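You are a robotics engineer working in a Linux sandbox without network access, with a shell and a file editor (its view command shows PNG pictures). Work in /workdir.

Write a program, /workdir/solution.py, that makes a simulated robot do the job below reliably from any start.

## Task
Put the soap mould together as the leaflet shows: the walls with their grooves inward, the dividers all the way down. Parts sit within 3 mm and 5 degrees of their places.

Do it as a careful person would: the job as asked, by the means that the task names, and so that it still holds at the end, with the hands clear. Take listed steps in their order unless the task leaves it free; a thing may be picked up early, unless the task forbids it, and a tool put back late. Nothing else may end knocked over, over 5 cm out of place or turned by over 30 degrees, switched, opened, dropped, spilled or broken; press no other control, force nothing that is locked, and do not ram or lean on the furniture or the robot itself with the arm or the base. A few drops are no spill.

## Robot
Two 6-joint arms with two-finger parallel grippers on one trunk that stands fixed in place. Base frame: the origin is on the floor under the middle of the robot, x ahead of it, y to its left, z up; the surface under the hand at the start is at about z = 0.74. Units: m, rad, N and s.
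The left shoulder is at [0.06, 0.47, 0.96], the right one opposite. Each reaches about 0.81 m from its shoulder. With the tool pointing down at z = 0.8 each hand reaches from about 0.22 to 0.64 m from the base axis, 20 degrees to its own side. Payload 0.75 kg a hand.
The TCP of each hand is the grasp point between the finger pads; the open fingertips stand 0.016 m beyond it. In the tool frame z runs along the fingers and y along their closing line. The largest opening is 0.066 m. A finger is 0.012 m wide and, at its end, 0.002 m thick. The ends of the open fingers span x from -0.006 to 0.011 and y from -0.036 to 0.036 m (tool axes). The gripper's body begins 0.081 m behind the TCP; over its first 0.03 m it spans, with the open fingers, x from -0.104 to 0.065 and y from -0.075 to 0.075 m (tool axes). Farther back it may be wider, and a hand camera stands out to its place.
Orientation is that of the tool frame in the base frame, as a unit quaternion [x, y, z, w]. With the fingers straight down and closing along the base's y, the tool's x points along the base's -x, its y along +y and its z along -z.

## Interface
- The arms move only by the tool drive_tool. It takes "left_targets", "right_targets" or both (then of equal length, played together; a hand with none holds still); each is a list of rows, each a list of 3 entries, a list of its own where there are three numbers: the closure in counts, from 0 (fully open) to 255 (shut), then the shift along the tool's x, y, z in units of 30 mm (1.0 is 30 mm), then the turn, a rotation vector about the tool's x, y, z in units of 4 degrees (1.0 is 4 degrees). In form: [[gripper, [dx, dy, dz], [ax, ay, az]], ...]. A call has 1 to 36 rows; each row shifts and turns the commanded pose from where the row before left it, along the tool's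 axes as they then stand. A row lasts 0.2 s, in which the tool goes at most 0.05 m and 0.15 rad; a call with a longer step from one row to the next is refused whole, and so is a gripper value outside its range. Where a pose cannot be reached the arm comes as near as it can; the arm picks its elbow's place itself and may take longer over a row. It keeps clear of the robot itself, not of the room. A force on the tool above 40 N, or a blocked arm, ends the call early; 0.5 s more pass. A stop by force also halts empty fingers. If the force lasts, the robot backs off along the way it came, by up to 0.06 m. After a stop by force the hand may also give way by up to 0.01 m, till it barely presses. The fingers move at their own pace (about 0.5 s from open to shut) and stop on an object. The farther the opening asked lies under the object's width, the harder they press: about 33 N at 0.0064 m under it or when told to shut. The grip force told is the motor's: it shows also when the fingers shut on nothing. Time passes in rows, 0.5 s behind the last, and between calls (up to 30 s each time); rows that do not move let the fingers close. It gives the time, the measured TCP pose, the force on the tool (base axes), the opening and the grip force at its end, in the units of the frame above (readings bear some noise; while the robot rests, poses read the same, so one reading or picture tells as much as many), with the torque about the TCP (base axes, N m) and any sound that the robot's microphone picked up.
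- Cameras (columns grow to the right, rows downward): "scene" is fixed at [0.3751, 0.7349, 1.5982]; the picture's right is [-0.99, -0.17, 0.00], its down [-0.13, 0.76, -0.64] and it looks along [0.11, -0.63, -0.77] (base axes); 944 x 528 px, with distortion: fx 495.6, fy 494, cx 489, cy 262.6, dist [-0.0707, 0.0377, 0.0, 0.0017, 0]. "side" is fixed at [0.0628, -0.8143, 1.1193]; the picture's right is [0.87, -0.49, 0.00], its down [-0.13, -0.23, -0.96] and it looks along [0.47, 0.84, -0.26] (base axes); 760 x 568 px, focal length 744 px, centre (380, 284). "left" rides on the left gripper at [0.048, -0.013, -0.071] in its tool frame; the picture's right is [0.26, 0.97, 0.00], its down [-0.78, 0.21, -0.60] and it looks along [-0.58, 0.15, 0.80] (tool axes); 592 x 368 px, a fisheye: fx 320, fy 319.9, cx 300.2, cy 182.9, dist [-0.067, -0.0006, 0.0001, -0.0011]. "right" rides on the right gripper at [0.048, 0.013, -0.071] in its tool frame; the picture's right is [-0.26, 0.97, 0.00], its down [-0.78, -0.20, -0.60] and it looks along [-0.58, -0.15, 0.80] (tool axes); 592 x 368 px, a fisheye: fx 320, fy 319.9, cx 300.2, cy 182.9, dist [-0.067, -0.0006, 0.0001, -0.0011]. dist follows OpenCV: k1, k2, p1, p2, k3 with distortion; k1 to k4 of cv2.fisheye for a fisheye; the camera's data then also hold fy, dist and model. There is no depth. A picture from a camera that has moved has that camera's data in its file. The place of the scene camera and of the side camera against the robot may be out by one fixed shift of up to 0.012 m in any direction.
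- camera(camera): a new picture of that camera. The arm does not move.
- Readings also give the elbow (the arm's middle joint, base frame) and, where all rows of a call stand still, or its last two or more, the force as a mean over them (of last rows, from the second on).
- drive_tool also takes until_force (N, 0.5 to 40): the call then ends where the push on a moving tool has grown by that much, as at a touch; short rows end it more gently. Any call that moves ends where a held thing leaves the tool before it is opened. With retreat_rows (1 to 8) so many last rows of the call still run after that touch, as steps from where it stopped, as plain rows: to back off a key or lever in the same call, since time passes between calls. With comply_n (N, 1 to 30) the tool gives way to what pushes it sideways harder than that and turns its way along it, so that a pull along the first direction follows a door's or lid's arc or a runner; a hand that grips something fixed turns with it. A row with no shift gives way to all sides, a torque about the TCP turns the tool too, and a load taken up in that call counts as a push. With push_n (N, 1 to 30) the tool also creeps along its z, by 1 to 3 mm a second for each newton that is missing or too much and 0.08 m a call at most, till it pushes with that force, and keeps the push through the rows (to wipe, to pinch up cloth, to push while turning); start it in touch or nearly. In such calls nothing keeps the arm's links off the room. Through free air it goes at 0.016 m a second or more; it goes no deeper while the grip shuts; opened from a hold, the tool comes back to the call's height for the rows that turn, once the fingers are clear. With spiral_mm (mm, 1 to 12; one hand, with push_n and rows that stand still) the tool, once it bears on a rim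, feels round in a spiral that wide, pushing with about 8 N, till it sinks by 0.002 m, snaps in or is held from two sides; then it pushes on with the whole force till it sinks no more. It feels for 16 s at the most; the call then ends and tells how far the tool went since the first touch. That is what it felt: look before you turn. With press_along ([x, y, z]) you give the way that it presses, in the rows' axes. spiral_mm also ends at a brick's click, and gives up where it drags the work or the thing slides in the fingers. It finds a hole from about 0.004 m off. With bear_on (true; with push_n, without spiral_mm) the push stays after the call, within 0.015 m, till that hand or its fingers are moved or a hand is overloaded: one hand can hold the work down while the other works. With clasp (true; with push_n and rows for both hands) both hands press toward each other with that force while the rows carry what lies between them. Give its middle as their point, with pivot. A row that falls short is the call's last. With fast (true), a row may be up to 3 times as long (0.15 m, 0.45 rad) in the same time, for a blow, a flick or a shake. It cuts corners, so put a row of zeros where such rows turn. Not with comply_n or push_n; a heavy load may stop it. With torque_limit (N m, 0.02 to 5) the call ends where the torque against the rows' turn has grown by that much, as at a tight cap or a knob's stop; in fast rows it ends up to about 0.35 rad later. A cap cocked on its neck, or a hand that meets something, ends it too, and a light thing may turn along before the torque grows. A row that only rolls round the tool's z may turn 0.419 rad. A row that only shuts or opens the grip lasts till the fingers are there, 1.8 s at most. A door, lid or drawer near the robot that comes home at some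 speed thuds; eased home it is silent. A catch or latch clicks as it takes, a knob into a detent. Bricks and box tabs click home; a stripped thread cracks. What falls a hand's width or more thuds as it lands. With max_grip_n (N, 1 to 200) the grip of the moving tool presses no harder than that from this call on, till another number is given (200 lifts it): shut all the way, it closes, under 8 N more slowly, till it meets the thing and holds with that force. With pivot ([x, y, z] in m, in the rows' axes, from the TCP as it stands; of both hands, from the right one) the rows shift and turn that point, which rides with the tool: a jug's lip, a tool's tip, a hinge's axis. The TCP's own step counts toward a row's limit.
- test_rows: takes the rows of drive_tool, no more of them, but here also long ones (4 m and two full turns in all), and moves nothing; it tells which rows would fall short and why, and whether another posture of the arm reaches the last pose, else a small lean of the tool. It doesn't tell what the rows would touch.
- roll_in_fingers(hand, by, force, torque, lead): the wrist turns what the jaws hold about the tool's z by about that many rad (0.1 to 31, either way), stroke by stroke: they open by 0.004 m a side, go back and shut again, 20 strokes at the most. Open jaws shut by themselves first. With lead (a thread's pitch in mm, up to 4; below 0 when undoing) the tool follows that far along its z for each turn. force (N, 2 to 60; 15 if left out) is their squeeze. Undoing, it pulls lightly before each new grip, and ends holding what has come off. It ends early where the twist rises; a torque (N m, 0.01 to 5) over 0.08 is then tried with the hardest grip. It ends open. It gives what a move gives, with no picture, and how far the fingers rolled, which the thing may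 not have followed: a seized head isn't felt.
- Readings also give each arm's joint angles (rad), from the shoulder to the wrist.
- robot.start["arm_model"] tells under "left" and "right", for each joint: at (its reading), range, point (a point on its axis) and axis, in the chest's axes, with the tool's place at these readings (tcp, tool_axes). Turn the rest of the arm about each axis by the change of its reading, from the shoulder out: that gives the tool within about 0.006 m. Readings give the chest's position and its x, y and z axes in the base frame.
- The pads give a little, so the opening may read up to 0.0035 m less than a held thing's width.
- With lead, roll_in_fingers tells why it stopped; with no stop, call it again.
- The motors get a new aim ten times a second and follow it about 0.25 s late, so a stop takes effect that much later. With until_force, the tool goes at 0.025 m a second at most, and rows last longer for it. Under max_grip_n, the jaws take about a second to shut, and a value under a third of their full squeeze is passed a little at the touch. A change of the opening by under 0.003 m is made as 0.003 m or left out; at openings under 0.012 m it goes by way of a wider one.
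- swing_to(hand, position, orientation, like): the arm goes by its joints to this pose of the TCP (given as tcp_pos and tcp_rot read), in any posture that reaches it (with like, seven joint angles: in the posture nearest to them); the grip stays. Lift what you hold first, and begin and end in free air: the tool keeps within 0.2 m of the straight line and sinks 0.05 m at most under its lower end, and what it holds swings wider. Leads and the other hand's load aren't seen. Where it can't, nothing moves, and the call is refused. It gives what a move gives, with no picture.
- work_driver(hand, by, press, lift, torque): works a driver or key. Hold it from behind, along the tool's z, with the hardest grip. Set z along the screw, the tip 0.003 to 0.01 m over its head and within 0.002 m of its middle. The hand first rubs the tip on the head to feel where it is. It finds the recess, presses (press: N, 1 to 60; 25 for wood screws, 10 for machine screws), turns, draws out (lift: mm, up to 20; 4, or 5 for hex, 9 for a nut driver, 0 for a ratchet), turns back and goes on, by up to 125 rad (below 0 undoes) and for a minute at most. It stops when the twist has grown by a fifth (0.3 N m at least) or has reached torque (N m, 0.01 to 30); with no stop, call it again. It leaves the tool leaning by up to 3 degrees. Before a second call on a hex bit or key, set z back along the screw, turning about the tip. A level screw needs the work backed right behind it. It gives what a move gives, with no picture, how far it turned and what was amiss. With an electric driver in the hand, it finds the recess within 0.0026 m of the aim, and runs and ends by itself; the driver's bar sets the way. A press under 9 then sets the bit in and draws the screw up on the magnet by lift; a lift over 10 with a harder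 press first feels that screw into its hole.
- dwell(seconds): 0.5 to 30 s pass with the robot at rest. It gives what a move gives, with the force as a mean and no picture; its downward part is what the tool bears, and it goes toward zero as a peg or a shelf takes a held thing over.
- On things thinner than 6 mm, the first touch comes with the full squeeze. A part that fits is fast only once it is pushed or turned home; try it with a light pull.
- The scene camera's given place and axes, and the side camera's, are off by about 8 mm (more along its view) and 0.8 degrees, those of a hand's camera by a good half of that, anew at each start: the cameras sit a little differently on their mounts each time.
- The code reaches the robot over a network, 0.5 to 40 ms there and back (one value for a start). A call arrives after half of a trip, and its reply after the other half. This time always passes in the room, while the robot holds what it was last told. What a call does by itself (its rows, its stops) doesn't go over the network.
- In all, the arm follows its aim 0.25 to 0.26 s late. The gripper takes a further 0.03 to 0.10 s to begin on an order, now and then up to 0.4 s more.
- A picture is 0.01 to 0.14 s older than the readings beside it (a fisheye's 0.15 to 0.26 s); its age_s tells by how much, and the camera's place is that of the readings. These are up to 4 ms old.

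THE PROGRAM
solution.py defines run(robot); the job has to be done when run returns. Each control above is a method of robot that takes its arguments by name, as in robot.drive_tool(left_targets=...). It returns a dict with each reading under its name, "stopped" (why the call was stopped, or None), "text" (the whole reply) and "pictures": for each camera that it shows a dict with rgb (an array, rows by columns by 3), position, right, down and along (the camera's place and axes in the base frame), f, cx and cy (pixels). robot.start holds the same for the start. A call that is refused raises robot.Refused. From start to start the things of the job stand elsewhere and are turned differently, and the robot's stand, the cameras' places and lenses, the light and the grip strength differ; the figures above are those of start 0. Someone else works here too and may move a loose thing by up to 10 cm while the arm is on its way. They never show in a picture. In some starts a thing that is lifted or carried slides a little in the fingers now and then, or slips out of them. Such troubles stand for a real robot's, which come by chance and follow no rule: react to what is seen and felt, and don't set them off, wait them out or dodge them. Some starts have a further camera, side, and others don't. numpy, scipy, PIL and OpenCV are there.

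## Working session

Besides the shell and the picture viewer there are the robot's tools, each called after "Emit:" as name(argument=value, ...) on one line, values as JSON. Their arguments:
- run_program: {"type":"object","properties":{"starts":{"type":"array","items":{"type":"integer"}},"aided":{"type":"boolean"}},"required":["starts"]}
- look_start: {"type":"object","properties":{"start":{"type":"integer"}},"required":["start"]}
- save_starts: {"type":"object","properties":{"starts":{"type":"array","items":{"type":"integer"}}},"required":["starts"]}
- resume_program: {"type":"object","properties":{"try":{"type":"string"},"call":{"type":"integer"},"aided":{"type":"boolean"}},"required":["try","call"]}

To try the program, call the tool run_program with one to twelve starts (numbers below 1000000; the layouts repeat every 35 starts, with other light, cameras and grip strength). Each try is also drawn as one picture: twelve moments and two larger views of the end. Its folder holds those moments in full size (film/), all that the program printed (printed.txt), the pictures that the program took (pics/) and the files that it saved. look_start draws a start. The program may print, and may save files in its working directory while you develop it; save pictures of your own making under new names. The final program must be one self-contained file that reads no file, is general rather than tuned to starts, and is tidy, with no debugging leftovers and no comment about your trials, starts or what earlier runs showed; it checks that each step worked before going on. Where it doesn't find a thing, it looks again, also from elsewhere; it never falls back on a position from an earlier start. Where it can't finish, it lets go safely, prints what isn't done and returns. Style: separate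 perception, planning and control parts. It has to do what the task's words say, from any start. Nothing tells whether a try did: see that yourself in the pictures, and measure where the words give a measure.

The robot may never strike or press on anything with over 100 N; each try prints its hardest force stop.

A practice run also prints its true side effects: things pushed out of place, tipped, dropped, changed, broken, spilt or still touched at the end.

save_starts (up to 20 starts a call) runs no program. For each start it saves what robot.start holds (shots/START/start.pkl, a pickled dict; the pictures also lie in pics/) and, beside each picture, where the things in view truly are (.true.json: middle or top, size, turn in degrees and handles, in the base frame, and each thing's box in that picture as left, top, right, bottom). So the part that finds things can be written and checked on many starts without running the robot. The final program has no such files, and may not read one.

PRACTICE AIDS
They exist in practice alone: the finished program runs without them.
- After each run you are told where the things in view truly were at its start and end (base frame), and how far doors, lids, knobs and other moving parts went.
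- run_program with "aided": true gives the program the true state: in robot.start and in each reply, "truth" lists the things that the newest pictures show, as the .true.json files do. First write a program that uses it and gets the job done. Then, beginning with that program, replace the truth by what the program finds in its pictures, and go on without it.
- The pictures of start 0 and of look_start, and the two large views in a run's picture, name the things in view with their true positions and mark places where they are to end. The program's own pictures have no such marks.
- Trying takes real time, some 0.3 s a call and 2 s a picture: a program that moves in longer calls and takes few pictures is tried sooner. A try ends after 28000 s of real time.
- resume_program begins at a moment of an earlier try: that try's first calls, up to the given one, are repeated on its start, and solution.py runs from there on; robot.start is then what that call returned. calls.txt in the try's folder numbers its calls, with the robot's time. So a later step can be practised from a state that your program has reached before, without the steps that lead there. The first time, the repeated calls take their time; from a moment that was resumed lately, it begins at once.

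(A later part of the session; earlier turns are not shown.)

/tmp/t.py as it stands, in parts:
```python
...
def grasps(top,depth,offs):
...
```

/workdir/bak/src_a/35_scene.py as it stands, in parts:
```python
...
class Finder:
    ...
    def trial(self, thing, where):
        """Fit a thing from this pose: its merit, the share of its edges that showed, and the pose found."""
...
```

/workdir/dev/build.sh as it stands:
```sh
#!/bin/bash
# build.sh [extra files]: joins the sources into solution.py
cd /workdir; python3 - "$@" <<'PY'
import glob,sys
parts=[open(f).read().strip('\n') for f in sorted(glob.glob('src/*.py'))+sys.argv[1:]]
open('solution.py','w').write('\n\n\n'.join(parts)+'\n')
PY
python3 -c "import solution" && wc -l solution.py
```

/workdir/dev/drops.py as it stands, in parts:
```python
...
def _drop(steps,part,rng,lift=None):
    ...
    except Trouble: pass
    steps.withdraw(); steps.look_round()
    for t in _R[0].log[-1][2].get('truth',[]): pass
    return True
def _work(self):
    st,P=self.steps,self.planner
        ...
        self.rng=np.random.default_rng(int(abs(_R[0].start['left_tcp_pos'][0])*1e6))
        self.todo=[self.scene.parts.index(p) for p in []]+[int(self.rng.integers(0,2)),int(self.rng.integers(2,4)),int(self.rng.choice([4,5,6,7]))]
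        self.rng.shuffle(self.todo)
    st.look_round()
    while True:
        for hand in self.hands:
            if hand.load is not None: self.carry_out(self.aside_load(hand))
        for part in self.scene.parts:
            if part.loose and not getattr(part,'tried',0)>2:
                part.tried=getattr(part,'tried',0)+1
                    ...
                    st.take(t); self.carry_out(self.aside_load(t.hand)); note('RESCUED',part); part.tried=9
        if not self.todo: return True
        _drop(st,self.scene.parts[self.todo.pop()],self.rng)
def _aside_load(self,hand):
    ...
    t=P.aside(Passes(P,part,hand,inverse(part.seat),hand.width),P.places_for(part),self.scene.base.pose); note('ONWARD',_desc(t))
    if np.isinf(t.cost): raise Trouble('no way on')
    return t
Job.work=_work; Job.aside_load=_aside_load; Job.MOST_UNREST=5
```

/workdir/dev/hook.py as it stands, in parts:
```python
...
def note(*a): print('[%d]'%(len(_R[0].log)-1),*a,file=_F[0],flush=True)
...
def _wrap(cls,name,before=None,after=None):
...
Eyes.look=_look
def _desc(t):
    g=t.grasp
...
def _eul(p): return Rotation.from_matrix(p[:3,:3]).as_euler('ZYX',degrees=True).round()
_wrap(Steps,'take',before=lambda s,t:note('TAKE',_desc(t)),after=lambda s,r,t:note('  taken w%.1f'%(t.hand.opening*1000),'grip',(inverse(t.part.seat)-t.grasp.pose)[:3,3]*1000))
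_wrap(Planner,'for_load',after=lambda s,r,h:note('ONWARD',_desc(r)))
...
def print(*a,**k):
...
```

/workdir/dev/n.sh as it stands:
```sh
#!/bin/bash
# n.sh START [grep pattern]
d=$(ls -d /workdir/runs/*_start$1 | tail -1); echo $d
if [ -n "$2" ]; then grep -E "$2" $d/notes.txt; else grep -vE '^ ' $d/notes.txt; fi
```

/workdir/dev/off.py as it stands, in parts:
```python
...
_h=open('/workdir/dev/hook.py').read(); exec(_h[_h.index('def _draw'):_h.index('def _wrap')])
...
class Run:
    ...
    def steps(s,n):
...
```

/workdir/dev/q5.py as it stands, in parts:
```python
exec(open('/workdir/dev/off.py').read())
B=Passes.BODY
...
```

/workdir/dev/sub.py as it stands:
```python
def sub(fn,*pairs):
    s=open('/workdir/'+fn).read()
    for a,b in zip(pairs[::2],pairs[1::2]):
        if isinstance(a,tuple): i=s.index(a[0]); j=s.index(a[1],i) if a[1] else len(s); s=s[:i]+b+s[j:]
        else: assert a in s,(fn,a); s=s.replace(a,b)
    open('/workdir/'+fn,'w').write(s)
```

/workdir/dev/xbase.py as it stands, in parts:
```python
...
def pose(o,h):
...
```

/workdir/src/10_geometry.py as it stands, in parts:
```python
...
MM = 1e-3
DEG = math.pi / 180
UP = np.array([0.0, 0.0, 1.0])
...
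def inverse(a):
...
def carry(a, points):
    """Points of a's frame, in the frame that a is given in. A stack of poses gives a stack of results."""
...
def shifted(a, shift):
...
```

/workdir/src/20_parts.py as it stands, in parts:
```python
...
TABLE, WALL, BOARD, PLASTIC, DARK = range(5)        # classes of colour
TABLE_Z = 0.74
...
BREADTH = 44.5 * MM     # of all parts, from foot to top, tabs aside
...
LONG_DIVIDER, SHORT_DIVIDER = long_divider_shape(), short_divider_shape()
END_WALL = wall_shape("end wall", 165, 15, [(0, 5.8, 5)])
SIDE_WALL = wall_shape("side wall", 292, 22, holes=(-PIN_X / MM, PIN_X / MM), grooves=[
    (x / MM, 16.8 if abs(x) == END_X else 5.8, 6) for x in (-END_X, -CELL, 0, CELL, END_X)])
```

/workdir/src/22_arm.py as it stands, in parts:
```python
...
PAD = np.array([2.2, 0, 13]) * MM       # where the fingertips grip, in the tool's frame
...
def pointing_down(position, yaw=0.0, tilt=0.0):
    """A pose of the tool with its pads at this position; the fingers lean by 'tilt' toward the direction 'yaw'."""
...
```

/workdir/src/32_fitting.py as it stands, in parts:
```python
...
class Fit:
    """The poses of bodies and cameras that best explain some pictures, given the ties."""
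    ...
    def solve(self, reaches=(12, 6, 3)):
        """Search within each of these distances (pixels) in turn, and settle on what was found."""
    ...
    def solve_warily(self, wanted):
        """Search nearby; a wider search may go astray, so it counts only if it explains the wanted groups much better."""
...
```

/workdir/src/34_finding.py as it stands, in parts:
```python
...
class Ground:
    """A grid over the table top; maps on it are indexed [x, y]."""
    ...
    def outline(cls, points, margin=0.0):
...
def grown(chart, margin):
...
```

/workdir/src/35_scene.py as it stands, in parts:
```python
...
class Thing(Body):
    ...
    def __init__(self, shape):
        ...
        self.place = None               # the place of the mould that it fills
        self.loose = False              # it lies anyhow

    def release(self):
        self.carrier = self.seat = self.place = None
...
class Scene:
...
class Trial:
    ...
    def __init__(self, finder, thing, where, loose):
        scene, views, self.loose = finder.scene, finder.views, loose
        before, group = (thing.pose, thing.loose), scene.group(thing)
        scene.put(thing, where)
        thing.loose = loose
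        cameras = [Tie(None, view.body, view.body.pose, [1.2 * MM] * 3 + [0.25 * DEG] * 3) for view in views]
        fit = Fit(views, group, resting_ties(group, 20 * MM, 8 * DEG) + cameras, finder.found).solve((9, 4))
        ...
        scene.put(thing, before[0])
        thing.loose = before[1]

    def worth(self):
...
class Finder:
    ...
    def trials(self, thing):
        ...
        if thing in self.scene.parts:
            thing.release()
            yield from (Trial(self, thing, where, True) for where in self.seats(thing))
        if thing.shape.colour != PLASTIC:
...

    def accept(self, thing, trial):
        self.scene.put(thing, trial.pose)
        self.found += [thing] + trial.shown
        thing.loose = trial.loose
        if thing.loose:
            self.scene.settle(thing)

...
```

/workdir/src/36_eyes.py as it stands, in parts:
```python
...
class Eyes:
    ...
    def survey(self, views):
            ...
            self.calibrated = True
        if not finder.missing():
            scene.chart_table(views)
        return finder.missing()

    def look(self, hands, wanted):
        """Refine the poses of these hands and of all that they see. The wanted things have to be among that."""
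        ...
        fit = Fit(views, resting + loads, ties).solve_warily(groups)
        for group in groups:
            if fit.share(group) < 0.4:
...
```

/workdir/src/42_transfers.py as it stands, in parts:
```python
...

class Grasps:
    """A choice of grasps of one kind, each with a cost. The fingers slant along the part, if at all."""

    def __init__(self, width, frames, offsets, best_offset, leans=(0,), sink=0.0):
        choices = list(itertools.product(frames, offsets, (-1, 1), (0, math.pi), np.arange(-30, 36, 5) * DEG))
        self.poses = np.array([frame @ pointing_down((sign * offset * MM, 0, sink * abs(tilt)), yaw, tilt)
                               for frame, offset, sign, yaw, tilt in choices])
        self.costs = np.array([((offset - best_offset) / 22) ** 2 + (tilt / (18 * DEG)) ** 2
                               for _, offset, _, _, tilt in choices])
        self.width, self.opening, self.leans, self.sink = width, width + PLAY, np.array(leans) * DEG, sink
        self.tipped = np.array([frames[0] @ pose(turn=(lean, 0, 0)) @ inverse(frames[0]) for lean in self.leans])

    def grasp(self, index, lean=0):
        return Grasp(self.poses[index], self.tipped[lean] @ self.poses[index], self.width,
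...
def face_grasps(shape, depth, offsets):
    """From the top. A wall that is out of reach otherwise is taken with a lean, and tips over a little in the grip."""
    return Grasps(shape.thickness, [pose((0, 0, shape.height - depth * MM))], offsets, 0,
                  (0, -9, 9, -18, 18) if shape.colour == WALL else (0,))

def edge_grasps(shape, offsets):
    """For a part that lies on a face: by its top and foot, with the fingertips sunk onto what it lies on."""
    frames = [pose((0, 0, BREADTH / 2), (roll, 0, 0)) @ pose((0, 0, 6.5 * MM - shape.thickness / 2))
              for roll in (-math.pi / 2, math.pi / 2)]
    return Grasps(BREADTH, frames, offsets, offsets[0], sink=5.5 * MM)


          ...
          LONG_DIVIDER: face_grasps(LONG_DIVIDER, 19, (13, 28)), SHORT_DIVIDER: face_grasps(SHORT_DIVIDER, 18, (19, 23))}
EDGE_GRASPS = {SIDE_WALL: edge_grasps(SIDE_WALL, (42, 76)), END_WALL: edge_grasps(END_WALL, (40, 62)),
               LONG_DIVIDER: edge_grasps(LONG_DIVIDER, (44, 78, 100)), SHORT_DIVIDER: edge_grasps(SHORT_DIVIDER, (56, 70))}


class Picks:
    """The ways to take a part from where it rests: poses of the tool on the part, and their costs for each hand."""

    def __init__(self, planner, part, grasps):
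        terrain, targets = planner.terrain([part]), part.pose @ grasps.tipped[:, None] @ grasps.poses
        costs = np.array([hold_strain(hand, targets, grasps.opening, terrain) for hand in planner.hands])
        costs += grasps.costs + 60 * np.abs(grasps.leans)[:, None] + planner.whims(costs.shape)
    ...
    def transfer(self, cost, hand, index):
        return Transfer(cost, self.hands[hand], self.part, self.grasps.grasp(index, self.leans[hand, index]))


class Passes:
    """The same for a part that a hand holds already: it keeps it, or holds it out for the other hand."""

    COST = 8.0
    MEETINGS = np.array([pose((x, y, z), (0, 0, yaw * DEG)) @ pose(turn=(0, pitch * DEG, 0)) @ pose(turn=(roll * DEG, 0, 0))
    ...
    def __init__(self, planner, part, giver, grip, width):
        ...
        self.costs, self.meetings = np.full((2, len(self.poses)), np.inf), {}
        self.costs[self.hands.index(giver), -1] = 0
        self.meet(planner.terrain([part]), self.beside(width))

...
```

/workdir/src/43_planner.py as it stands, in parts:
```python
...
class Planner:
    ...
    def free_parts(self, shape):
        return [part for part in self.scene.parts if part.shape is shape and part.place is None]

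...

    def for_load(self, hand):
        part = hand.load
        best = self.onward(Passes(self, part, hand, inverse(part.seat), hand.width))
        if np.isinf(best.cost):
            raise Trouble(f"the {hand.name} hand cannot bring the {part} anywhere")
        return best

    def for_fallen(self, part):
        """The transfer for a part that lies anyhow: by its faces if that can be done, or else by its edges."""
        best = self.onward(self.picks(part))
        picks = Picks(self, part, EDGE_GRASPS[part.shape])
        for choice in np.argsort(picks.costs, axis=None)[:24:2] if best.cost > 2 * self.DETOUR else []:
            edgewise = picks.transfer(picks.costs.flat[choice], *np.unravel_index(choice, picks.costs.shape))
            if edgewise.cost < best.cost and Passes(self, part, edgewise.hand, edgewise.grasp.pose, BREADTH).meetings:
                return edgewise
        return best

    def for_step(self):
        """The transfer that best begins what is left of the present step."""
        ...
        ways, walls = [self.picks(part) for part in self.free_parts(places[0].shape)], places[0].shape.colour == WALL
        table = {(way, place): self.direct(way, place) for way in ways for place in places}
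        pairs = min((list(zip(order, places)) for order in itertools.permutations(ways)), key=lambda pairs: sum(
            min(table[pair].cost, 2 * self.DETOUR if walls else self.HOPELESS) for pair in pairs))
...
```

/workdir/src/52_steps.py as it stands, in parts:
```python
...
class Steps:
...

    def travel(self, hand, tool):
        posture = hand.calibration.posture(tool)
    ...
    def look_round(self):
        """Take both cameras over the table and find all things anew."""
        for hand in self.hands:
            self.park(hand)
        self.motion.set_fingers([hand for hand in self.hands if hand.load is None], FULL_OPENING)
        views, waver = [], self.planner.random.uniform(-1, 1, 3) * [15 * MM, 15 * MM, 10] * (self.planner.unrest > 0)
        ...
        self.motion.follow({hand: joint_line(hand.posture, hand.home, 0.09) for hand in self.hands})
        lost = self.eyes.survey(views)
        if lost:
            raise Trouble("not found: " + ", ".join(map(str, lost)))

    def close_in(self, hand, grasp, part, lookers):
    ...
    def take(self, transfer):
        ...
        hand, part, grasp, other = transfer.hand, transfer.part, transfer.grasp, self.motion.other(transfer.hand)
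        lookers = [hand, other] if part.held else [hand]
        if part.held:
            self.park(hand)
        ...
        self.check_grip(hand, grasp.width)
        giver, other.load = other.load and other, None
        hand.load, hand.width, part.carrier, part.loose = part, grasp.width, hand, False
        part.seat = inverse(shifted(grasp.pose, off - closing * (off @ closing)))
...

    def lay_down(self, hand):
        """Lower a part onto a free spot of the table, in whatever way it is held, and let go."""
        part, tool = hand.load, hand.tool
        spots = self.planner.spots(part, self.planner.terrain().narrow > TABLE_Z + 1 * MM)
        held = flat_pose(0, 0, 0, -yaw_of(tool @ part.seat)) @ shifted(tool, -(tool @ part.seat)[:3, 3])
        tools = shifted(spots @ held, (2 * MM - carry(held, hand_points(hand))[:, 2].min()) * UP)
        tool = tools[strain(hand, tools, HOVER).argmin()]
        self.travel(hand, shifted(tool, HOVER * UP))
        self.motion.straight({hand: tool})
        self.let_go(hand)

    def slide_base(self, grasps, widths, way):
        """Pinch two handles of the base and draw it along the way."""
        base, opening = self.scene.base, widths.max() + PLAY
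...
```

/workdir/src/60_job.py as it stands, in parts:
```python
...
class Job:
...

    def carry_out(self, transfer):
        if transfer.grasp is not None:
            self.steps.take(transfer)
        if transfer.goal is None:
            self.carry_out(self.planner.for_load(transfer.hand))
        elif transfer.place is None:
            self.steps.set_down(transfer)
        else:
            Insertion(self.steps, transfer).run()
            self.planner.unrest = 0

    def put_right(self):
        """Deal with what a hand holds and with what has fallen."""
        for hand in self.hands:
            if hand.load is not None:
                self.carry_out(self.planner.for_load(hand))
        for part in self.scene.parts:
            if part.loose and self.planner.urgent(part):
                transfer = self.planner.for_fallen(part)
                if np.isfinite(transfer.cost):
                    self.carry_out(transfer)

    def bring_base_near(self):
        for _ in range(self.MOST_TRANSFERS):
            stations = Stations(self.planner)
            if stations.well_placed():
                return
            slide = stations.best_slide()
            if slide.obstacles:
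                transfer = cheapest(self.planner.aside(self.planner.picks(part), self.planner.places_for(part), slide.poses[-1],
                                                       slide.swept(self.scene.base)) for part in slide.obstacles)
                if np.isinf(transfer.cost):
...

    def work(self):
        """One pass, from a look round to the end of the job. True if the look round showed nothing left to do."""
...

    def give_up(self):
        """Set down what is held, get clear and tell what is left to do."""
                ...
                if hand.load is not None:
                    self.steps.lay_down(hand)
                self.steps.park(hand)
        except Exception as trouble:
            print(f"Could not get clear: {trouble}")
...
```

```bash
cd /workdir; cat > /tmp/e.py <<'E'
exec(open('/workdir/dev/sub.py').read())
sub('src/42_transfers.py',
('class Grasps:','    def grasp(self, index'),'''class Grasps:
    """A choice of grasps of one kind, each with a cost. The fingers slant along the part, if at all."""

    def __init__(self, width, frames, offsets, best=(0, 0), leans=(0,), sink=0.0, play=PLAY):
        choices = list(itertools.product(frames, offsets, (-1, 1), (0, math.pi), np.arange(-30, 36, 5) * DEG))
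        self.poses = np.array([frame @ pointing_down((sign * offset * MM, 0, sink * abs(tilt)), yaw, tilt)
                               for frame, offset, sign, yaw, tilt in choices])
        self.costs = np.array([((offset - best[0]) / 22) ** 2 + ((-sign * math.cos(yaw) * tilt / DEG - best[1]) / 18) ** 2
                               for _, offset, sign, yaw, tilt in choices])
        self.width, self.opening, self.leans, self.sink = width, width + play, np.array(leans) * DEG, sink
        self.tipped = np.array([frames[0] @ pose(turn=(lean, 0, 0)) @ inverse(frames[0]) for lean in self.leans])

''',
"depth * MM))], offsets, 0,\n                  (0, -9","depth * MM))], offsets,\n                  leans=(0, -9",
'''    """For a part that lies on a face: by its top and foot, with the fingertips sunk onto what it lies on."""''',
'''    """For a part that lies on a face: by its top and foot, with the fingertips sunk onto what it lies on.

    The hand best slants away from the middle, where it leaves room for the other one."""''',
'''offsets, offsets[0], sink=5.5 * MM)
''','''offsets, (offsets[0], 15), sink=5.5 * MM)


def rim_grasps(shape, offsets):
    """For a part that leans on another or stands on its head: barely open, by the rim of its top or of its foot."""
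    frames = [pose((0, 0, BREADTH - 11 * MM)), pose((0, 0, 11 * MM), (math.pi, 0, 0))]
    return Grasps(shape.thickness, frames, offsets, (offsets[0], 0), play=9 * MM)
''',
"edge_grasps(SIDE_WALL, (42, 76))","edge_grasps(SIDE_WALL, (16, 25))",
"edge_grasps(END_WALL, (40, 62))","edge_grasps(END_WALL, (30, 45))",
'''edge_grasps(SHORT_DIVIDER, (56, 70))}
''','''edge_grasps(SHORT_DIVIDER, (56, 70))}
RIM_GRASPS = {SIDE_WALL: rim_grasps(SIDE_WALL, (13,)), END_WALL: rim_grasps(END_WALL, (11,)),
              LONG_DIVIDER: rim_grasps(LONG_DIVIDER, (44, 78, 100)), SHORT_DIVIDER: rim_grasps(SHORT_DIVIDER, (56, 70))}
''',
'''    def __init__(self, planner, part, grasps):
        terrain, targets = planner.terrain([part]), part.pose @ grasps.tipped[:, None] @ grasps.poses
''','''    def __init__(self, planner, part, grasps, brushed=()):
        """The fingers may brush against the things in 'brushed'."""
        terrain, targets = planner.terrain([part]), part.pose @ grasps.tipped[:, None] @ grasps.poses
        if brushed:
            terrain.narrow = planner.terrain([part, *brushed]).narrow
''',
'''        return Transfer(cost, self.hands[hand], self.part, self.grasps.grasp(index, self.leans[hand, index]))
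''','''        return Transfer(cost, self.hands[hand], self.part, self.grasps.grasp(index, self.leans[hand, index]))

    def best(self, count):
        """The cheapest ways, as transfers with no goal yet."""
        choices = [np.unravel_index(choice, self.costs.shape) for choice in np.argsort(self.costs, axis=None)[:count]]
        return [self.transfer(self.costs[choice], *choice) for choice in choices if np.isfinite(self.costs[choice])]
''',
"        self.costs[self.hands.index(giver), -1] = 0\n","        self.costs[self.hands.index(giver), -1] = (carry(grip, PAD)[0] / (22 * MM)) ** 2\n")
sub('src/43_planner.py',
"part.shape is shape and part.place is None]","part.shape is shape and part.place is None and not part.lost]",
('    def for_load(self, hand):','    def for_step('),'''    def for_load(self, hand):
        return self.onward(Passes(self, hand.load, hand, inverse(hand.load.seat), hand.width))

    def for_fallen(self, part):
        """The transfer for a part that lies anyhow: by its faces if that can be done, or else by its edges or its rim."""
        options = [self.onward(self.picks(part))]
        if options[0].cost > 2 * self.DETOUR:
            for transfer in Picks(self, part, EDGE_GRASPS[part.shape]).best(20)[::2]:
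                passes = Passes(self, part, transfer.hand, transfer.grasp.pose, BREADTH)
                transfer.cost += passes.costs[:, :-1].min()
                options.append(transfer)
        if np.isinf(cheapest(options).cost):
            dividers = [other for other in self.scene.parts if other.shape.colour == PLASTIC]
            options += Picks(self, part, RIM_GRASPS[part.shape], dividers).best(1)
        return cheapest(options)

''',
'''        table = {(way, place): self.direct(way, place) for way in ways for place in places}
        pairs = min((list(zip(order, places)) for order in itertools.permutations(ways)), key''',
'''        if not ways:
            raise Trouble(f"a {places[0].shape.name} is not to be found")
        table = {(way, place): self.direct(way, place) for way in ways for place in places}
        pairs = min((list(zip(ways, order)) for order in itertools.permutations(places)), key''')
sub('src/35_scene.py',
"        self.loose = False              # it lies anyhow\n","        self.loose = False              # it lies anyhow\n        self.lost = False               # the last look round did not show it\n",
'''        before, group = (thing.pose, thing.loose), scene.group(thing)
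        scene.put(thing, where)
        thing.loose = loose
''','''        before, group = (thing.pose, thing.loose, thing.carrier), scene.group(thing)
        scene.put(thing, where)
        thing.loose, thing.carrier = loose, None
''',
"        thing.loose = before[1]\n","        thing.loose, thing.carrier = before[1:]\n",
"            thing.release()\n            yield from","            yield from",
'''        self.found += [thing] + trial.shown
        thing.loose''','''        self.found += [thing] + trial.shown
        thing.release()
        thing.loose''')
sub('src/36_eyes.py',
'''        if not finder.missing():
            scene.chart_table(views)
''','''        if not finder.missing():
            scene.chart_table(views)
        for thing in scene.things:
            thing.lost = thing in finder.missing()
''',
('    def look(self, hands, wanted):','        for group in groups:'),'''    def fit(self, views, groups):
        resting = [thing for thing in self.scene.things if not thing.held]
        ties, loads = resting_ties(resting) + [view.tie() for view in views], []
        for view in views:
            load = view.hand.load
            if load is not None:
                loads.append(load)
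                load.pose = view.body.pose @ load.seat
                ties.append(grip_tie(view.body, load, load.seat, load.by_edges))
        return Fit(views, resting + loads, ties).solve_warily(groups)

    def find_swing(self, fit, view):
        """Whether a hand's load has swung about the line between the pads; if so, its seat is put right."""
        load, seen, best = view.hand.load, view.hand.load.pose, fit.share([view.hand.load]) + 0.15
        others, seat, swung = [body for body in fit.bodies if body is not load], load.seat, False
        for angle in np.array([-9, 9, -18, 18, -28, 28, -40, 40, -52, 52]) * DEG:
            tried = pose(PAD, (0, angle, 0)) @ pose(-PAD) @ seat
            load.pose = view.body.pose @ tried
            tie = grip_tie(None, load, load.pose, load.by_edges)
            share = Fit(fit.views, [load], [tie], others).solve((20, 10, 5, 2.5)).share([load])
            if share > best:
                best, swung, load.seat = share, True, inverse(view.body.pose) @ load.pose
        load.pose = seen
        return swung

    def look(self, hands, wanted):
        """Refine the poses of these hands and of all that they see. The wanted things have to be among that."""
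        views, groups = self.views(hands), [self.scene.group(thing) for thing in wanted]
        for view in views:
            view.hide_arms()
        fit = self.fit(views, groups)
        for view in views:
            if view.hand.load in wanted and fit.share([view.hand.load]) < 0.5 and self.find_swing(fit, view):
                fit = self.fit(views, groups)
''')
sub('src/52_steps.py',
'''    def travel(self, hand, tool):''','''    def park_both(self):
        """Send both hands home, first the one that has a clear way."""
        for hand in sorted(self.hands, key=lambda hand: hand.load is not None):
            if np.abs(hand.posture - hand.home).max() > 0.1:
                self.try_travel(hand, hand.home)
        for hand in self.hands:
            self.park(hand)

    def travel(self, hand, tool):''',
'''        """Take both cameras over the table and find all things anew."""
        for hand in self.hands:
            self.park(hand)
''','''        """Take both cameras over the table and find all things anew. Returns those that were not found."""
        self.park_both()
''',
'''        lost = self.eyes.survey(views)
        if lost:
            raise Trouble("not found: " + ", ".join(map(str, lost)))
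''','''        return self.eyes.survey(views)
''',
'''        for hand in self.hands:
            self.park(hand)
        for hand, grasp in grasps.items():''','''        self.park_both()
        for hand, grasp in grasps.items():''',
"        lookers = [hand, other] if part.held else [hand]\n        if part.held:","        giver = other if part.held else None\n        lookers = [hand, giver] if giver else [hand]\n        if giver:",
"        giver, other.load = other.load and other, None\n","        other.load = None\n",
('    def lay_down(self, hand):','    def slide_base('),'''    def lay_down(self, hand):
        """Lower a part onto a free spot of the table, tilted so that it comes to lie on a face, and let go."""
        part, terrain = hand.load, self.planner.terrain()
        spots = self.planner.spots(part, grown(terrain.narrow, 30 * MM) > TABLE_Z + 1 * MM)
        grips = [pose(turn=(roll, 0, 0)) @ inverse(part.seat) for roll in np.array([-140, -90, -40, 40, 90, 140]) * DEG]
        points = hand_points(hand, hand.width + PLAY)
        tools = np.concatenate([spots @ shifted(grip, (2 * MM - carry(grip, points)[:, 2].min()) * UP) for grip in grips])
        tool = tools[strain(hand, tools, HOVER).argmin()]
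        self.travel(hand, shifted(tool, HOVER * UP))
        self.motion.straight({hand: tool})
        self.let_go(hand)

''')
sub('src/60_job.py',
('    def carry_out(self, transfer):','    def bring_base_near'),'''    def carry_out(self, transfer):
        if transfer.grasp is not None:
            self.steps.take(transfer)
        if transfer.goal is None:
            self.unload(transfer.hand)
        elif transfer.place is None:
            self.steps.set_down(transfer)
        else:
            Insertion(self.steps, transfer).run()
            self.planner.unrest = 0

    def unload(self, hand):
        """Bring the part that a hand holds into its place or onto the table."""
        transfer = self.planner.for_load(hand)
        if np.isinf(transfer.cost):
            self.steps.lay_down(hand)
            raise Trouble(f"the {transfer.part} has to be taken in another way")
        self.carry_out(transfer)

    def put_right(self):
        """Deal with what a hand holds and with what has fallen."""
        for hand in self.hands:
            if hand.load is not None:
                self.unload(hand)
        for part in self.scene.parts:
            if part.loose and not part.lost and self.planner.open_places() and self.planner.urgent(part):
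                transfer = self.planner.for_fallen(part)
                if np.isfinite(transfer.cost):
                    self.carry_out(transfer)

''',
('    def work(self):','    def give_up'),'''    def can_go_on_without(self, lost):
        """A lost part may show once a hand is empty or its neighbours are gone; before that, looking again is tried."""
        loaded = any(hand.load is not None for hand in self.hands)
        return self.steps.eyes.calibrated and self.scene.base not in lost and bool(self.planner.open_places()) \\
            and (loaded or self.planner.unrest > 2)

    def work(self):
        """One pass, from a look round to the end of the job. True if the look round showed nothing left to do."""
        lost = self.steps.look_round()
        if lost and not self.can_go_on_without(lost):
            raise Trouble("not found: " + ", ".join(map(str, lost)))
        if not self.planner.open_places():
            return True
        self.put_right()
        if lost and self.planner.unrest <= 2:
            return False
        if self.planner.open_places():
            self.bring_base_near()
        for _ in range(self.MOST_TRANSFERS):
            if not self.planner.open_places():
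                break
            self.carry_out(self.planner.for_step())
            self.put_right()
        return False

''',
'''                    self.steps.lay_down(hand)
                self.steps.park(hand)
''','''                    self.steps.lay_down(hand)
            self.steps.park_both()
''')
sub('dev/drops.py',"    steps.withdraw(); steps.look_round()\n","    steps.withdraw(); _lr(steps)\n",
"    st.look_round()\n","    _lr(st)\n",
"def _work(self):","def _lr(st):\n    lost=st.look_round()\n    if lost and not any(h.load for h in st.hands) and st.planner.unrest<3: raise Trouble('lost %s'%list(map(str,lost)))\ndef _work(self):",
"if part.loose and not getattr","if part.loose and not part.lost and not getattr",
"    if np.isinf(t.cost): raise Trouble('no way on')","    if np.isinf(t.cost): self.steps.lay_down(hand); raise Trouble('no way on')",
"Job.MOST_UNREST=5","Job.MOST_UNREST=6")
E
python3 /tmp/e.py; cat > dev/q4.py <<'E'
exec(open('/workdir/dev/off.py').read())
import time
exec(_h[_h.index('def _desc'):_h.index("_wrap(Steps,'take'")])
for name,n in (('020_start22',133),('020_start9',292),('020_start3',282),('020_start3',84),('019_start27',84)):
    r=Run(name); st,views=r.survey(n); sc=st.scene; P=st.planner; print(name,n,list(map(str,st.eyes.survey(views))))
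    for part in sc.parts:
        if part.loose:
            t0=time.time(); t=P.for_fallen(part); print('  ',_eul(part.pose),_desc(t),'w%.0f o%.0f'%(t.grasp.width*1e3,t.grasp.opening*1e3),'%.0fs'%(time.time()-t0))
            if np.isfinite(t.cost):
                h=t.hand; h.load,h.width,part.carrier,part.seat=part,t.grasp.width,h,inverse(t.grasp.pose)
                print('     ->',_desc(P.for_load(h))); h.load=None; part.release()
E
python3 dev/q4.py
```

```text
020_start22 133 []
   [-155.    0.   42.] right short divider EDGE c0.4 off56 tilt-0 lean0 w4 o13 0s
     -> right short divider ASIDE [ 0.45 -0.52] c13.9
020_start9 292 []
   [ 5. -0. 90.] left side wall EDGE c10.3 off-25 tilt25 lean0 w44 o60 2s
     -> right side wall 0 c10.3 off13 tilt-10 lean0 MEET [ 0.32 -0.05  0.9 ] [ 15. -18.  52.]
020_start3 282 []
   [ 2. -0. 89.] left side wall 0 cinf off-13 tilt-30 lean0 w22 o38 0s
   [ 90.   0. -90.] left short divider ASIDE [ 0.28 -0.56] cinf off-19 tilt-30 lean0 w4 o20 0s
020_start3 84 []
   [-160.    0.  -44.] right long divider EDGE c11.8 off78 tilt-15 lean0 w44 o60 2s
     -> left long divider ASIDE [0.28 0.04] c18.4 off-13 tilt0 lean0 MEET [ 0.32 -0.05  0.9 ] [-15.   0. -52.]
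   [20. -0.  2.] right short divider EDGE c0.5 off-56 tilt0 lean0 w4 o13 0s
     -> right short divider ASIDE [ 0.31 -0.16] c15.1
019_start27 84 []
   [-158.   -0.  140.] right long divider EDGE c6.8 off78 tilt-25 lean0 w4 o13 0s
     -> right long divider ASIDE [ 0.35 -0.56] cinf
```

```bash
cd /workdir; cat > /tmp/e.py <<'E'
exec(open('/workdir/dev/sub.py').read())
sub('src/43_planner.py',
'''        if np.isinf(cheapest(options).cost):
            dividers''','''        if np.isinf(cheapest(options).cost):
            options += self.making_room(part)
        if np.isinf(cheapest(options).cost):
            dividers''',
'''    def for_fallen(self, part):''','''    def making_room(self, part):
        """Transfers that set aside the walls which stand nearest to a fallen part."""
        walls = [wall for wall in self.scene.standing() if wall.shape.colour == WALL and not wall.loose]
        for margin in (25 * MM, 50 * MM, 90 * MM):
            near = [wall for wall in walls if (Ground.outline(wall.corners()) & Ground.outline(part.corners(), margin)).any()]
            transfers = [self.aside(self.picks(wall), self.places_for(wall), self.scene.base.pose,
                                    Ground.outline(part.corners(), 80 * MM)) for wall in near]
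            if any(np.isfinite(transfer.cost) for transfer in transfers):
                return transfers
        return []

    def for_fallen(self, part):''',
'''    def for_step(self):''','''    def for_trouble(self):
        """A transfer that helps with a fallen part that cannot wait; None if there is none."""
        for part in self.scene.parts:
            if part.loose and not part.lost and self.urgent(part):
                transfer = self.for_fallen(part)
                if np.isfinite(transfer.cost):
                    return transfer
        return None

    def for_step(self):''')
sub('src/60_job.py',
('        for part in self.scene.parts:\n            if part.loose','    def bring_base_near'),'''        for _ in range(self.MOST_TRANSFERS):
            transfer = self.planner.for_trouble()
            if transfer is None:
                break
            self.carry_out(transfer)

''')
sub('dev/drops.py',
('        for part in self.scene.parts:\n            if part.loose','        if not self.todo'),'''        for part in self.scene.parts:
            while part.loose and not part.lost and not getattr(part,'tried',0)>3:
                part.tried=getattr(part,'tried',0)+1
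                t=P.for_fallen(part); note('FALLEN',_desc(t))
                if np.isinf(t.cost): break
                if t.part is not part: self.carry_out(t); continue
                st.take(t); self.carry_out(self.aside_load(t.hand)); note('RESCUED',part); part.tried=9
''',
"int(self.rng.integers(0,2)),int(self.rng.integers(2,4)),int(self.rng.choice([4,5,6,7]))]","int(self.rng.integers(0,2)),int(self.rng.integers(0,4)),int(self.rng.choice([4,5,6,7]))]")
E
python3 /tmp/e.py; python3 dev/q4.py 2>&1 | sed -n 7,10p; dev/build.sh dev/hook.py dev/drops.py
```

```text
020_start3 282 []
   [ 2. -0. 89.] left side wall ASIDE [0.38 0.44] c12.0 off25 tilt25 lean0 w22 o38 0s
     -> left side wall 0 c2.7
   [ 90.   0. -90.] left short divider ASIDE [ 0.28 -0.56] cinf off-19 tilt-30 lean0 w4 o20 0s
2914 solution.py
```

Emit:
run_program(starts=[3,9,22,14], aided=true)

```text
start 3: the program ran to its end; ended at 667 s after 376 calls; force stops 0; side effects: none; picture: runs/021_start3/film.png
truly, at the start (base frame, m): soap mould base middle [0.512, -0.006, 0.765], turned 22.0 degrees; long side wall middle [0.661, 0.238, 0.762], turned -4.0 degrees; short end wall middle [0.612, 0.381, 0.762], turned -177.0 degrees; long side wall middle [0.593, 0.306, 0.762], turned -3.0 degrees; short end wall middle [0.58, 0.486, 0.762], turned -29.0 degrees; long divider middle [0.577, -0.286, 0.768], turned 19.0 degrees; short divider middle [0.592, -0.329, 0.777], turned 19.0 degrees; short divider middle [0.607, -0.373, 0.777], turned 19.0 degrees; short divider middle [0.622, -0.416, 0.777], turned 19.0 degrees; divider rack middle [0.6, -0.351, 0.754], turned -71.0 degrees
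truly, at the end (base frame, m): soap mould base middle [0.512, -0.006, 0.765], turned 22.0 degrees; long side wall middle [0.661, 0.238, 0.762], turned -4.0 degrees; short end wall middle [0.612, 0.381, 0.762], turned -177.0 degrees; long side wall middle [0.583, 0.333, 0.762], turned -3.0 degrees; short end wall middle [0.235, 0.037, 0.762], turned 89.0 degrees; long divider middle [0.444, -0.402, 0.762], turned -91.0 degrees; short divider middle [0.593, -0.33, 0.777], turned 19.0 degrees; short divider middle [0.607, -0.373, 0.777], turned 19.0 degrees; short divider middle [0.623, -0.416, 0.777], turned 19.0 degrees; divider rack middle [0.6, -0.351, 0.754], turned -71.0 degrees
Setback: the long divider is not where it was
Setback: the long divider is not where it was
Setback: the left hand cannot reach along a line
The mould is complete.

start 9: the program ran to its end; ended at 389 s after 221 calls; force stops 0; side effects: none; picture: runs/021_start9/film.png
truly, at the start (base frame, m): soap mould base middle [0.486, -0.023, 0.765], turned -16.0 degrees; long side wall middle [0.55, 0.185, 0.762], turned 0.0 degrees; short end wall middle [0.477, 0.295, 0.762], turned -9.0 degrees; long side wall middle [0.57, 0.239, 0.762], turned -3.0 degrees; short end wall middle [0.45, 0.416, 0.762], turned -35.0 degrees; long divider middle [0.433, -0.331, 0.768], turned 34.0 degrees; short divider middle [0.458, -0.369, 0.777], turned 34.0 degrees; short divider middle [0.484, -0.407, 0.777], turned 34.0 degrees; short divider middle [0.509, -0.446, 0.777], turned 34.0 degrees; divider rack middle [0.471, -0.388, 0.754], turned -56.0 degrees
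truly, at the end (base frame, m): soap mould base middle [0.486, -0.023, 0.765], turned -16.0 degrees; long side wall middle [0.531, 0.218, 0.762], turned -3.0 degrees; short end wall middle [0.309, -0.162, 0.762], turned 133.0 degrees; long side wall middle [0.57, 0.239, 0.762], turned -3.0 degrees; short end wall middle [0.45, 0.416, 0.762], turned -35.0 degrees; long divider middle [0.406, -0.313, 0.762], turned 32.0 degrees; short divider middle [0.457, -0.368, 0.777], turned 34.0 degrees; short divider middle [0.483, -0.406, 0.777], turned 34.0 degrees; short divider middle [0.509, -0.444, 0.777], turned 34.0 degrees; divider rack middle [0.47, -0.387, 0.754], turned -56.0 degrees
The mould is complete.

start 22: the program ran to its end; ended at 643 s after 366 calls; force stops 0; side effects: none; picture: runs/021_start22/film.png
truly, at the start (base frame, m): soap mould base middle [0.477, -0.062, 0.765], turned 172.0 degrees; long side wall middle [0.491, 0.171, 0.762], turned 161.0 degrees; short end wall middle [0.414, 0.383, 0.762], turned 155.0 degrees; long side wall middle [0.615, 0.278, 0.762], turned 2.0 degrees; short end wall middle [0.733, 0.352, 0.762], turned 169.0 degrees; long divider middle [0.508, -0.28, 0.768], turned 25.0 degrees; short divider middle [0.528, -0.321, 0.777], turned 25.0 degrees; short divider middle [0.548, -0.363, 0.777], turned 25.0 degrees; short divider middle [0.567, -0.405, 0.777], turned 25.0 degrees; divider rack middle [0.538, -0.342, 0.754], turned -65.0 degrees
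truly, at the end (base frame, m): soap mould base middle [0.477, -0.062, 0.765], turned 172.0 degrees; long side wall middle [0.447, -0.526, 0.751], turned 3.0 degrees; short end wall middle [0.414, 0.383, 0.762], turned 155.0 degrees; long side wall middle [0.615, 0.278, 0.762], turned 2.0 degrees; short end wall middle [0.733, 0.352, 0.762], turned 169.0 degrees; long divider middle [0.508, -0.28, 0.768], turned 25.0 degrees; short divider middle [0.528, -0.321, 0.777], turned 25.0 degrees; short divider middle [0.208, -0.003, 0.742], turned -90.0 degrees; short divider middle [0.567, -0.404, 0.777], turned 25.0 degrees; divider rack middle [0.538, -0.342, 0.754], turned -65.0 degrees
Setback: the short divider is not where it was
Setback: the short divider is not where it was
The mould is complete.

start 14: the program ran to its end; ended at 716 s after 408 calls; force stops 0; side effects: none; picture: runs/021_start14/film.png
truly, at the start (base frame, m): soap mould base middle [0.449, 0.002, 0.765], turned 15.0 degrees; long side wall middle [0.635, 0.215, 0.762], turned -3.0 degrees; short end wall middle [0.42, 0.364, 0.762], turned -4.0 degrees; long side wall middle [0.597, 0.281, 0.762], turned -1.0 degrees; short end wall middle [0.615, 0.412, 0.762], turned 7.0 degrees; long divider middle [0.531, -0.274, 0.768], turned 15.0 degrees; short divider middle [0.542, -0.318, 0.777], turned 15.0 degrees; short divider middle [0.554, -0.363, 0.777], turned 15.0 degrees; short divider middle [0.566, -0.407, 0.777], turned 15.0 degrees
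truly, at the end (base frame, m): soap mould base middle [0.449, 0.002, 0.765], turned 15.0 degrees; long side wall middle [0.373, 0.483, 0.762], turned -180.0 degrees; short end wall middle [0.42, 0.364, 0.762], turned -4.0 degrees; long side wall middle [0.29, -0.252, 0.751], turned 47.0 degrees; short end wall middle [0.615, 0.412, 0.762], turned 7.0 degrees; long divider middle [0.531, -0.274, 0.768], turned 15.0 degrees; short divider middle [0.542, -0.318, 0.777], turned 15.0 degrees; short divider middle [0.206, 0.003, 0.742], turned 90.0 degrees; short divider middle [0.566, -0.407, 0.777], turned 15.0 degrees; divider rack middle [0.548, -0.341, 0.754], turned -75.0 degrees
Setback: the side wall is not where it was
Setback: the short divider is not where it was
Setback: the short divider is not where it was
The mould is complete.
```

```bash
cd /workdir; python3 dev/sum.py 021; for s in 3 22 14; do dev/n.sh $s 'FALLEN|ONWARD|PRINT|taken|DROP' | cut -c1-170; done
```

```text
021_start3  35:rloE 48:DROP long divider {LOOSE long divider [ 567. -306.  772.] [-162.   -0.  -91.]} 85:rloE 95:lloA <121 the long divider is not where it was> {LOOSE long divider [292.  40. 743.] [91. -0. 90.]} 157:rloE 168:lloA <197 the long divider is not where it was> {LOOSE long divider [297.  39. 743.] [-90.   0. -91.]} 233:lloE 243:rloA 269:RESCUED long divider 269:lsiE 282:DROP side wall 319:lenE <331 the left hand cannot reach along a line> <376 The mould is complete.> | 630 s, cpu 62 s
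021_start9  35:rloE 47:DROP long divider 84:lenE 96:DROP end wall {LOOSE end wall [490. 321. 748.] [-16.  -0. -90.]} 133:lenE 143:renA 169:RESCUED end wall 169:lsiE 183:DROP side wall <221 The mould is complete.> | 379 s, cpu 55 s
021_start14  35:lsiE 46:DROP side wall {LOOSE side wall [612. 238. 751.] [-2. -0. 90.]} 83:lsiA 103:lsiE <107 the side wall is not where it was> {LOOSE side wall [602. 296. 750.] [-2. -0. 90.]} 144:lsiE 155:rsiA 179:RESCUED side wall 179:rsiE 191:DROP side wall {LOOSE side wall [ 291. -258.  751.] [ 46.   0. -90.]} 228:rshE 240:DROP short divider {LOOSE side wall [ 291. -257.  751.] [ 46.   0. -90.] LOOSE short divider [ 559. -369.  778.] [14. -0. -0.]} 277:rshA <297 the short divider is not where it was> {LOOSE side wall [ 291. -257.  751.] [ 46.   0. -90.] LOOSE short divider [ 473. -583.  744.] [-135.   -0.  -90.]} 334:rshE 345:lshA <372 the short divider is not where it was> {LOOSE side wall [ 291. -257.  752.] [ 46.   0. -90.] LOOSE short divider [209.  -1. 742.] [-90.  -0.  90.]} <408 The mould is complete.> | 664 s, cpu 84 s
021_start22  35:lsiE 47:DROP side wall {LOOSE side wall [524. 218. 752.] [159.   0.  90.]} 84:lsiE 96:rsiA 122:RESCUED side wall 122:rshE 134:DROP short divider {LOOSE short divider [ 532. -338.  793.] [-156.    0.   41.]} 171:rsiA 189:rshE <209 the short divider is not where it was> {LOOSE short divider [ 274. -165.  743.] [-59.  -0. -89.]} 245:rshE 256:lshA <281 the short divider is not where it was> {LOOSE short divider [208.  -3. 742.] [-90.   0.  90.]} 316:rsiE 329:DROP side wall {LOOSE side wall [ 449. -526.  751.] [  3.  -0. -91.] LOOSE short divider [208.  -3. 742.] [-90.   0.  90.]} <366 The mould is complete.> | 595 s, cpu 71 s
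/workdir/runs/021_start3
[47]   taken w3.1 grip [-0.44  0.    0.6 ]
[48] DROP long divider
[85] FALLEN right long divider EDGE c11.9 off78 tilt-10 lean0
[95]   taken w44.0 grip [-1.19  4.24 -0.  ]
[95] ONWARD left long divider ASIDE [0.28 0.04] c18.5 off-13 tilt0 lean0 MEET [0.32 0.05 0.9 ] [-45. -18. -52.]
[113]   taken w3.1 grip [-1.61  0.   -0.47]
[121] PRINT Setback: the long divider is not where it was
[157] FALLEN right long divider EDGE c9.5 off-44 tilt15 lean0
[168]   taken w44.0 grip [ 0.19 -1.82 -0.  ]
[168] ONWARD left long divider ASIDE [0.28 0.04] c18.5 off13 tilt-5 lean0 MEET [ 0.32 -0.05  0.9 ] [165.   0.  52.]
[189]   taken w3.1 grip [ 5.46 -0.   -1.6 ]
[197] PRINT Setback: the long divider is not where it was
[233] FALLEN left long divider EDGE c9.9 off-44 tilt15 lean0
[243]   taken w44.0 grip [-0.5   2.21  0.  ]
[243] ONWARD right long divider ASIDE [ 0.45 -0.4 ] c18.4 off13 tilt-5 lean0 MEET [ 0.32 -0.05  0.9 ] [-120.   18.  -52.]
[260]   taken w2.8 grip [-2.46  0.    3.12]
[281]   taken w21.4 grip [-1.91  0.   -0.16]
[282] DROP side wall
[331]   taken w13.9 grip [-0.99  0.    0.65]
[331] PRINT Setback: the left hand cannot reach along a line
    steps.motion.straight({hand:g}); note('DROP',part)
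[368] ONWARD left end wall ASIDE [0.24 0.04] c7.5
[376] PRINT The mould is complete.
/workdir/runs/021_start22
[46]   taken w21.4 grip [ 0.1  -0.   -0.05]
[47] DROP side wall
[84] FALLEN left side wall EDGE c12.9 off-25 tilt5 lean0
[96]   taken w44.7 grip [-0.27 -2.64  0.  ]
[96] ONWARD right side wall ASIDE [ 0.38 -0.4 ] c18.3 off25 tilt-20 lean0 MEET [0.32 0.05 0.9 ] [-60. -18.  38.]
[114]   taken w21.4 grip [ 1.47  0.   -3.74]
[133]   taken w3.2 grip [ 0.34  0.   -0.64]
[134] DROP short divider
[171] FALLEN right side wall ASIDE [ 0.45 -0.56] c7.7 off13 tilt0 lean0
[181]   taken w21.4 grip [-2.78  0.   -0.47]
[189] FALLEN right short divider EDGE c0.4 off56 tilt-0 lean0
[201]   taken w2.7 grip [-0.3   0.   -1.03]
[201] ONWARD right short divider ASIDE [ 0.28 -0.16] c13.8
[209] PRINT Setback: the short divider is not where it was
[245] FALLEN right short divider EDGE c9.9 off56 tilt-15 lean0
[256]   taken w43.9 grip [-0.47  2.32  0.  ]
[256] ONWARD left short divider ASIDE [0.24 0.  ] c17.0 off-19 tilt0 lean0 MEET [0.32 0.05 0.9 ] [-30.   0. -52.]
[273]   taken w3.2 grip [0.07 0.   1.01]
[281] PRINT Setback: the short divider is not where it was
[316] FALLEN left short divider ASIDE [ 0.24 -0.52] cinf off-19 tilt-30 lean0
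[328]   taken w21.4 grip [ 0.53  0.   -0.19]
[329] DROP side wall
[366] PRINT The mould is complete.
/workdir/runs/021_start14
[45]   taken w21.5 grip [ 0.5  -0.    0.86]
[46] DROP side wall
[83] FALLEN left side wall ASIDE [0.38 0.48] c20.2 off-25 tilt15 lean9
[94]   taken w21.5 grip [ 0.52 -0.    0.53]
[103] FALLEN left side wall EDGE c10.4 off-25 tilt25 lean0
[107] PRINT Setback: the side wall is not where it was
[144] FALLEN left side wall EDGE c10.5 off-25 tilt25 lean0
[155]   taken w44.9 grip [-1.29 -1.79  0.  ]
[155] ONWARD right side wall ASIDE [ 0.35 -0.28] c16.6 off13 tilt-10 lean0 MEET [ 0.32 -0.05  0.9 ] [ 15. -18.  52.]
[171]   taken w21.5 grip [-0.29  0.    0.56]
[190]   taken w21.5 grip [0.34 0.   0.97]
[191] DROP side wall
[239]   taken w3.2 grip [0.88 0.   0.95]
[240] DROP short divider
[277] FALLEN right short divider ASIDE [ 0.45 -0.56] c8.7 off-19 tilt0 lean0
[288]   taken w3.2 grip [0.04 0.   1.35]
[288] ONWARD right short divider ASIDE [ 0.45 -0.56] c8.3
[297] PRINT Setback: the short divider is not where it was
[334] FALLEN right short divider EDGE c9.9 off-56 tilt15 lean0
[345]   taken w44.1 grip [ 1.59  2.44 -0.  ]
[345] ONWARD left short divider ASIDE [0.24 0.  ] c17.1 off19 tilt-0 lean0 MEET [ 0.4  -0.05  0.9 ] [ 60. -18. -52.]
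[364]   taken w2.9 grip [ 1.93 -0.   -2.46]
[372] PRINT Setback: the short divider is not where it was
[408] FALLEN left short divider ASIDE [ 0.28 -0.56] cinf off-19 tilt-30 lean0
[408] PRINT The mould is complete.
```

```bash
cd /workdir; python3 dev/d3.py 021_start14 83 t 2>&1 | grep -E 'side|lost|shares'
```

```text
   side wall L [605. 263. 796.] [ -2.   1. -24.] -> [609. 268. 806.] [ -1.  -4. -16.] merit -527 share 0.17 
   side wall  [638. 211. 739.] [-3. -0. -0.] -> [640. 204. 739.] [-5. -0.  0.] merit -147 share 0.31 
   side wall  [640. 192. 740.] [0. 0. 0.] -> [638. 191. 739.] [ 1. -0.  0.] merit 907 share 0.75 
   side wall  [604. 228. 740.] [177.   0.   0.] -> [606. 230. 738.] [178.   0.   0.] merit -28 share 0.36 
   side wall  [632. 224. 740.] [177.   0.   0.] -> [627. 229. 739.] [178.  -0.   0.] merit -153 share 0.30 
   side wall  [576. 228. 740.] [177.   0.   0.] -> [580. 230. 739.] [178.   0.   0.] merit -96 share 0.33 
   side wall  [660. 220. 740.] [174.   0.   0.] -> [653. 217. 739.] [-9.  0.  0.] merit -270 share 0.22 
   side wall L [612. 259. 749.] [178.  -0. -85.] -> [612. 259. 751.] [178.  -0. -89.] merit 302 share 0.50 
   side wall L [610. 214. 752.] [178.  -0.  95.] -> [611. 215. 751.] [178.   0.  90.] merit 565 share 0.73 
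   side wall L [611. 219. 771.] [  -2.   -0. -125.] -> [613. 221. 762.] [  -2.    0. -117.] merit -9 share 0.37 
   side wall L [612. 256. 746.] [-2. -0. 55.] -> [614. 261. 741.] [-2. -0. 67.] merit 163 share 0.46 
   side wall L [611. 236. 781.] [ 177.    0. -179.] -> [611. 243. 764.] [ 178.   -0. -178.] merit 77 share 0.41 
   side wall L [611. 236. 737.] [177.   0.   1.] -> [615. 242. 717.] [178.  -0.   2.] merit 24 share 0.38 
   side wall L [615. 259. 757.] [-2.  4. 88.] -> [612. 260. 751.] [-2. -0. 90.] merit 544 share 0.73 
   side wall L [614. 214. 759.] [ -2.   4. -92.] -> [610. 214. 751.] [ -2.   0. -90.] merit 304 share 0.50 
   side wall L [613. 231. 788.] [174.  -3. 168.] -> [615. 236. 773.] [176.  -3. 167.] merit -208 share 0.25 
   side wall L [612. 241. 744.] [174.  -3. -12.] -> [614. 247. 722.] [178.  -2. -12.] merit -16 share 0.36 
   side wall L [609. 218. 751.] [177.  -1.  91.] -> [611. 215. 751.] [178.   0.  90.] merit 537 share 0.72 
   side wall L [599. 213. 747.] [177.  -0.  72.] -> [611. 215. 751.] [178.   0.  90.] merit 567 share 0.73 
   side wall L [629. 208. 746.] [177.   1.  80.] -> [627. 214. 744.] [178.  -1.  89.] merit 276 share 0.54 
   side wall L [607. 215. 761.] [176.  -1. 109.] -> [611. 217. 756.] [178.   0. 107.] merit 159 share 0.47 
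   side wall L [603. 212. 746.] [177.  -1.  77.] -> [611. 215. 751.] [178.   0.  90.] merit 552 share 0.73 
   side wall L [619. 214. 753.] [179.  -1.  97.] -> [611. 215. 751.] [178.   0.  90.] merit 552 share 0.73 
   side wall L [615. 220. 758.] [174.  -4. 111.] -> [612. 218. 758.] [178.   0. 110.] merit 155 share 0.46 
   side wall L [602. 216. 751.] [-177.   -6.   85.] -> [611. 215. 751.] [178.   0.  90.] merit 603 share 0.75 
   side wall L [596. 218. 748.] [179.  -2.  73.] -> [611. 215. 751.] [178.   0.  90.] merit 556 share 0.73 
   side wall L [620. 217. 756.] [175.   2.  99.] -> [611. 215. 751.] [178.   0.  90.] merit 558 share 0.73 
   side wall L [615. 223. 744.] [179.   1.  83.] -> [611. 215. 751.] [178.   0.  90.] merit 527 share 0.71 
   side wall L [598. 221. 743.] [179.  -2.  59.] -> [610. 214. 748.] [178.  -0.  83.] merit 206 share 0.50 
   side wall L [602. 225. 742.] [177.  -3.  71.] -> [611. 215. 751.] [178.   0.  90.] merit 558 share 0.73 
   side wall L [610. 216. 753.] [177.   3.  81.] -> [611. 215. 751.] [178.   0.  90.] merit 546 share 0.72 
   side wall L [621. 218. 760.] [175.  -5. 108.] -> [612. 218. 758.] [178.   0. 111.] merit 135 share 0.45 
   side wall L [613. 213. 751.] [179.  -3.  79.] -> [611. 215. 750.] [178.   0.  90.] merit 555 share 0.73 
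lost [] 16 s
LOOSE side wall [612. 237. 751.] [-2. -0. 90.]
long side wall [0.634, 0.197, 0.762] 1.0
long side wall [0.607, 0.243, 0.751] -1.0
shares [0.94, 0.79, 0.83, 0.72, 0.87, 0.85, 0.8, 0.8, 0.86, 0.84]
```

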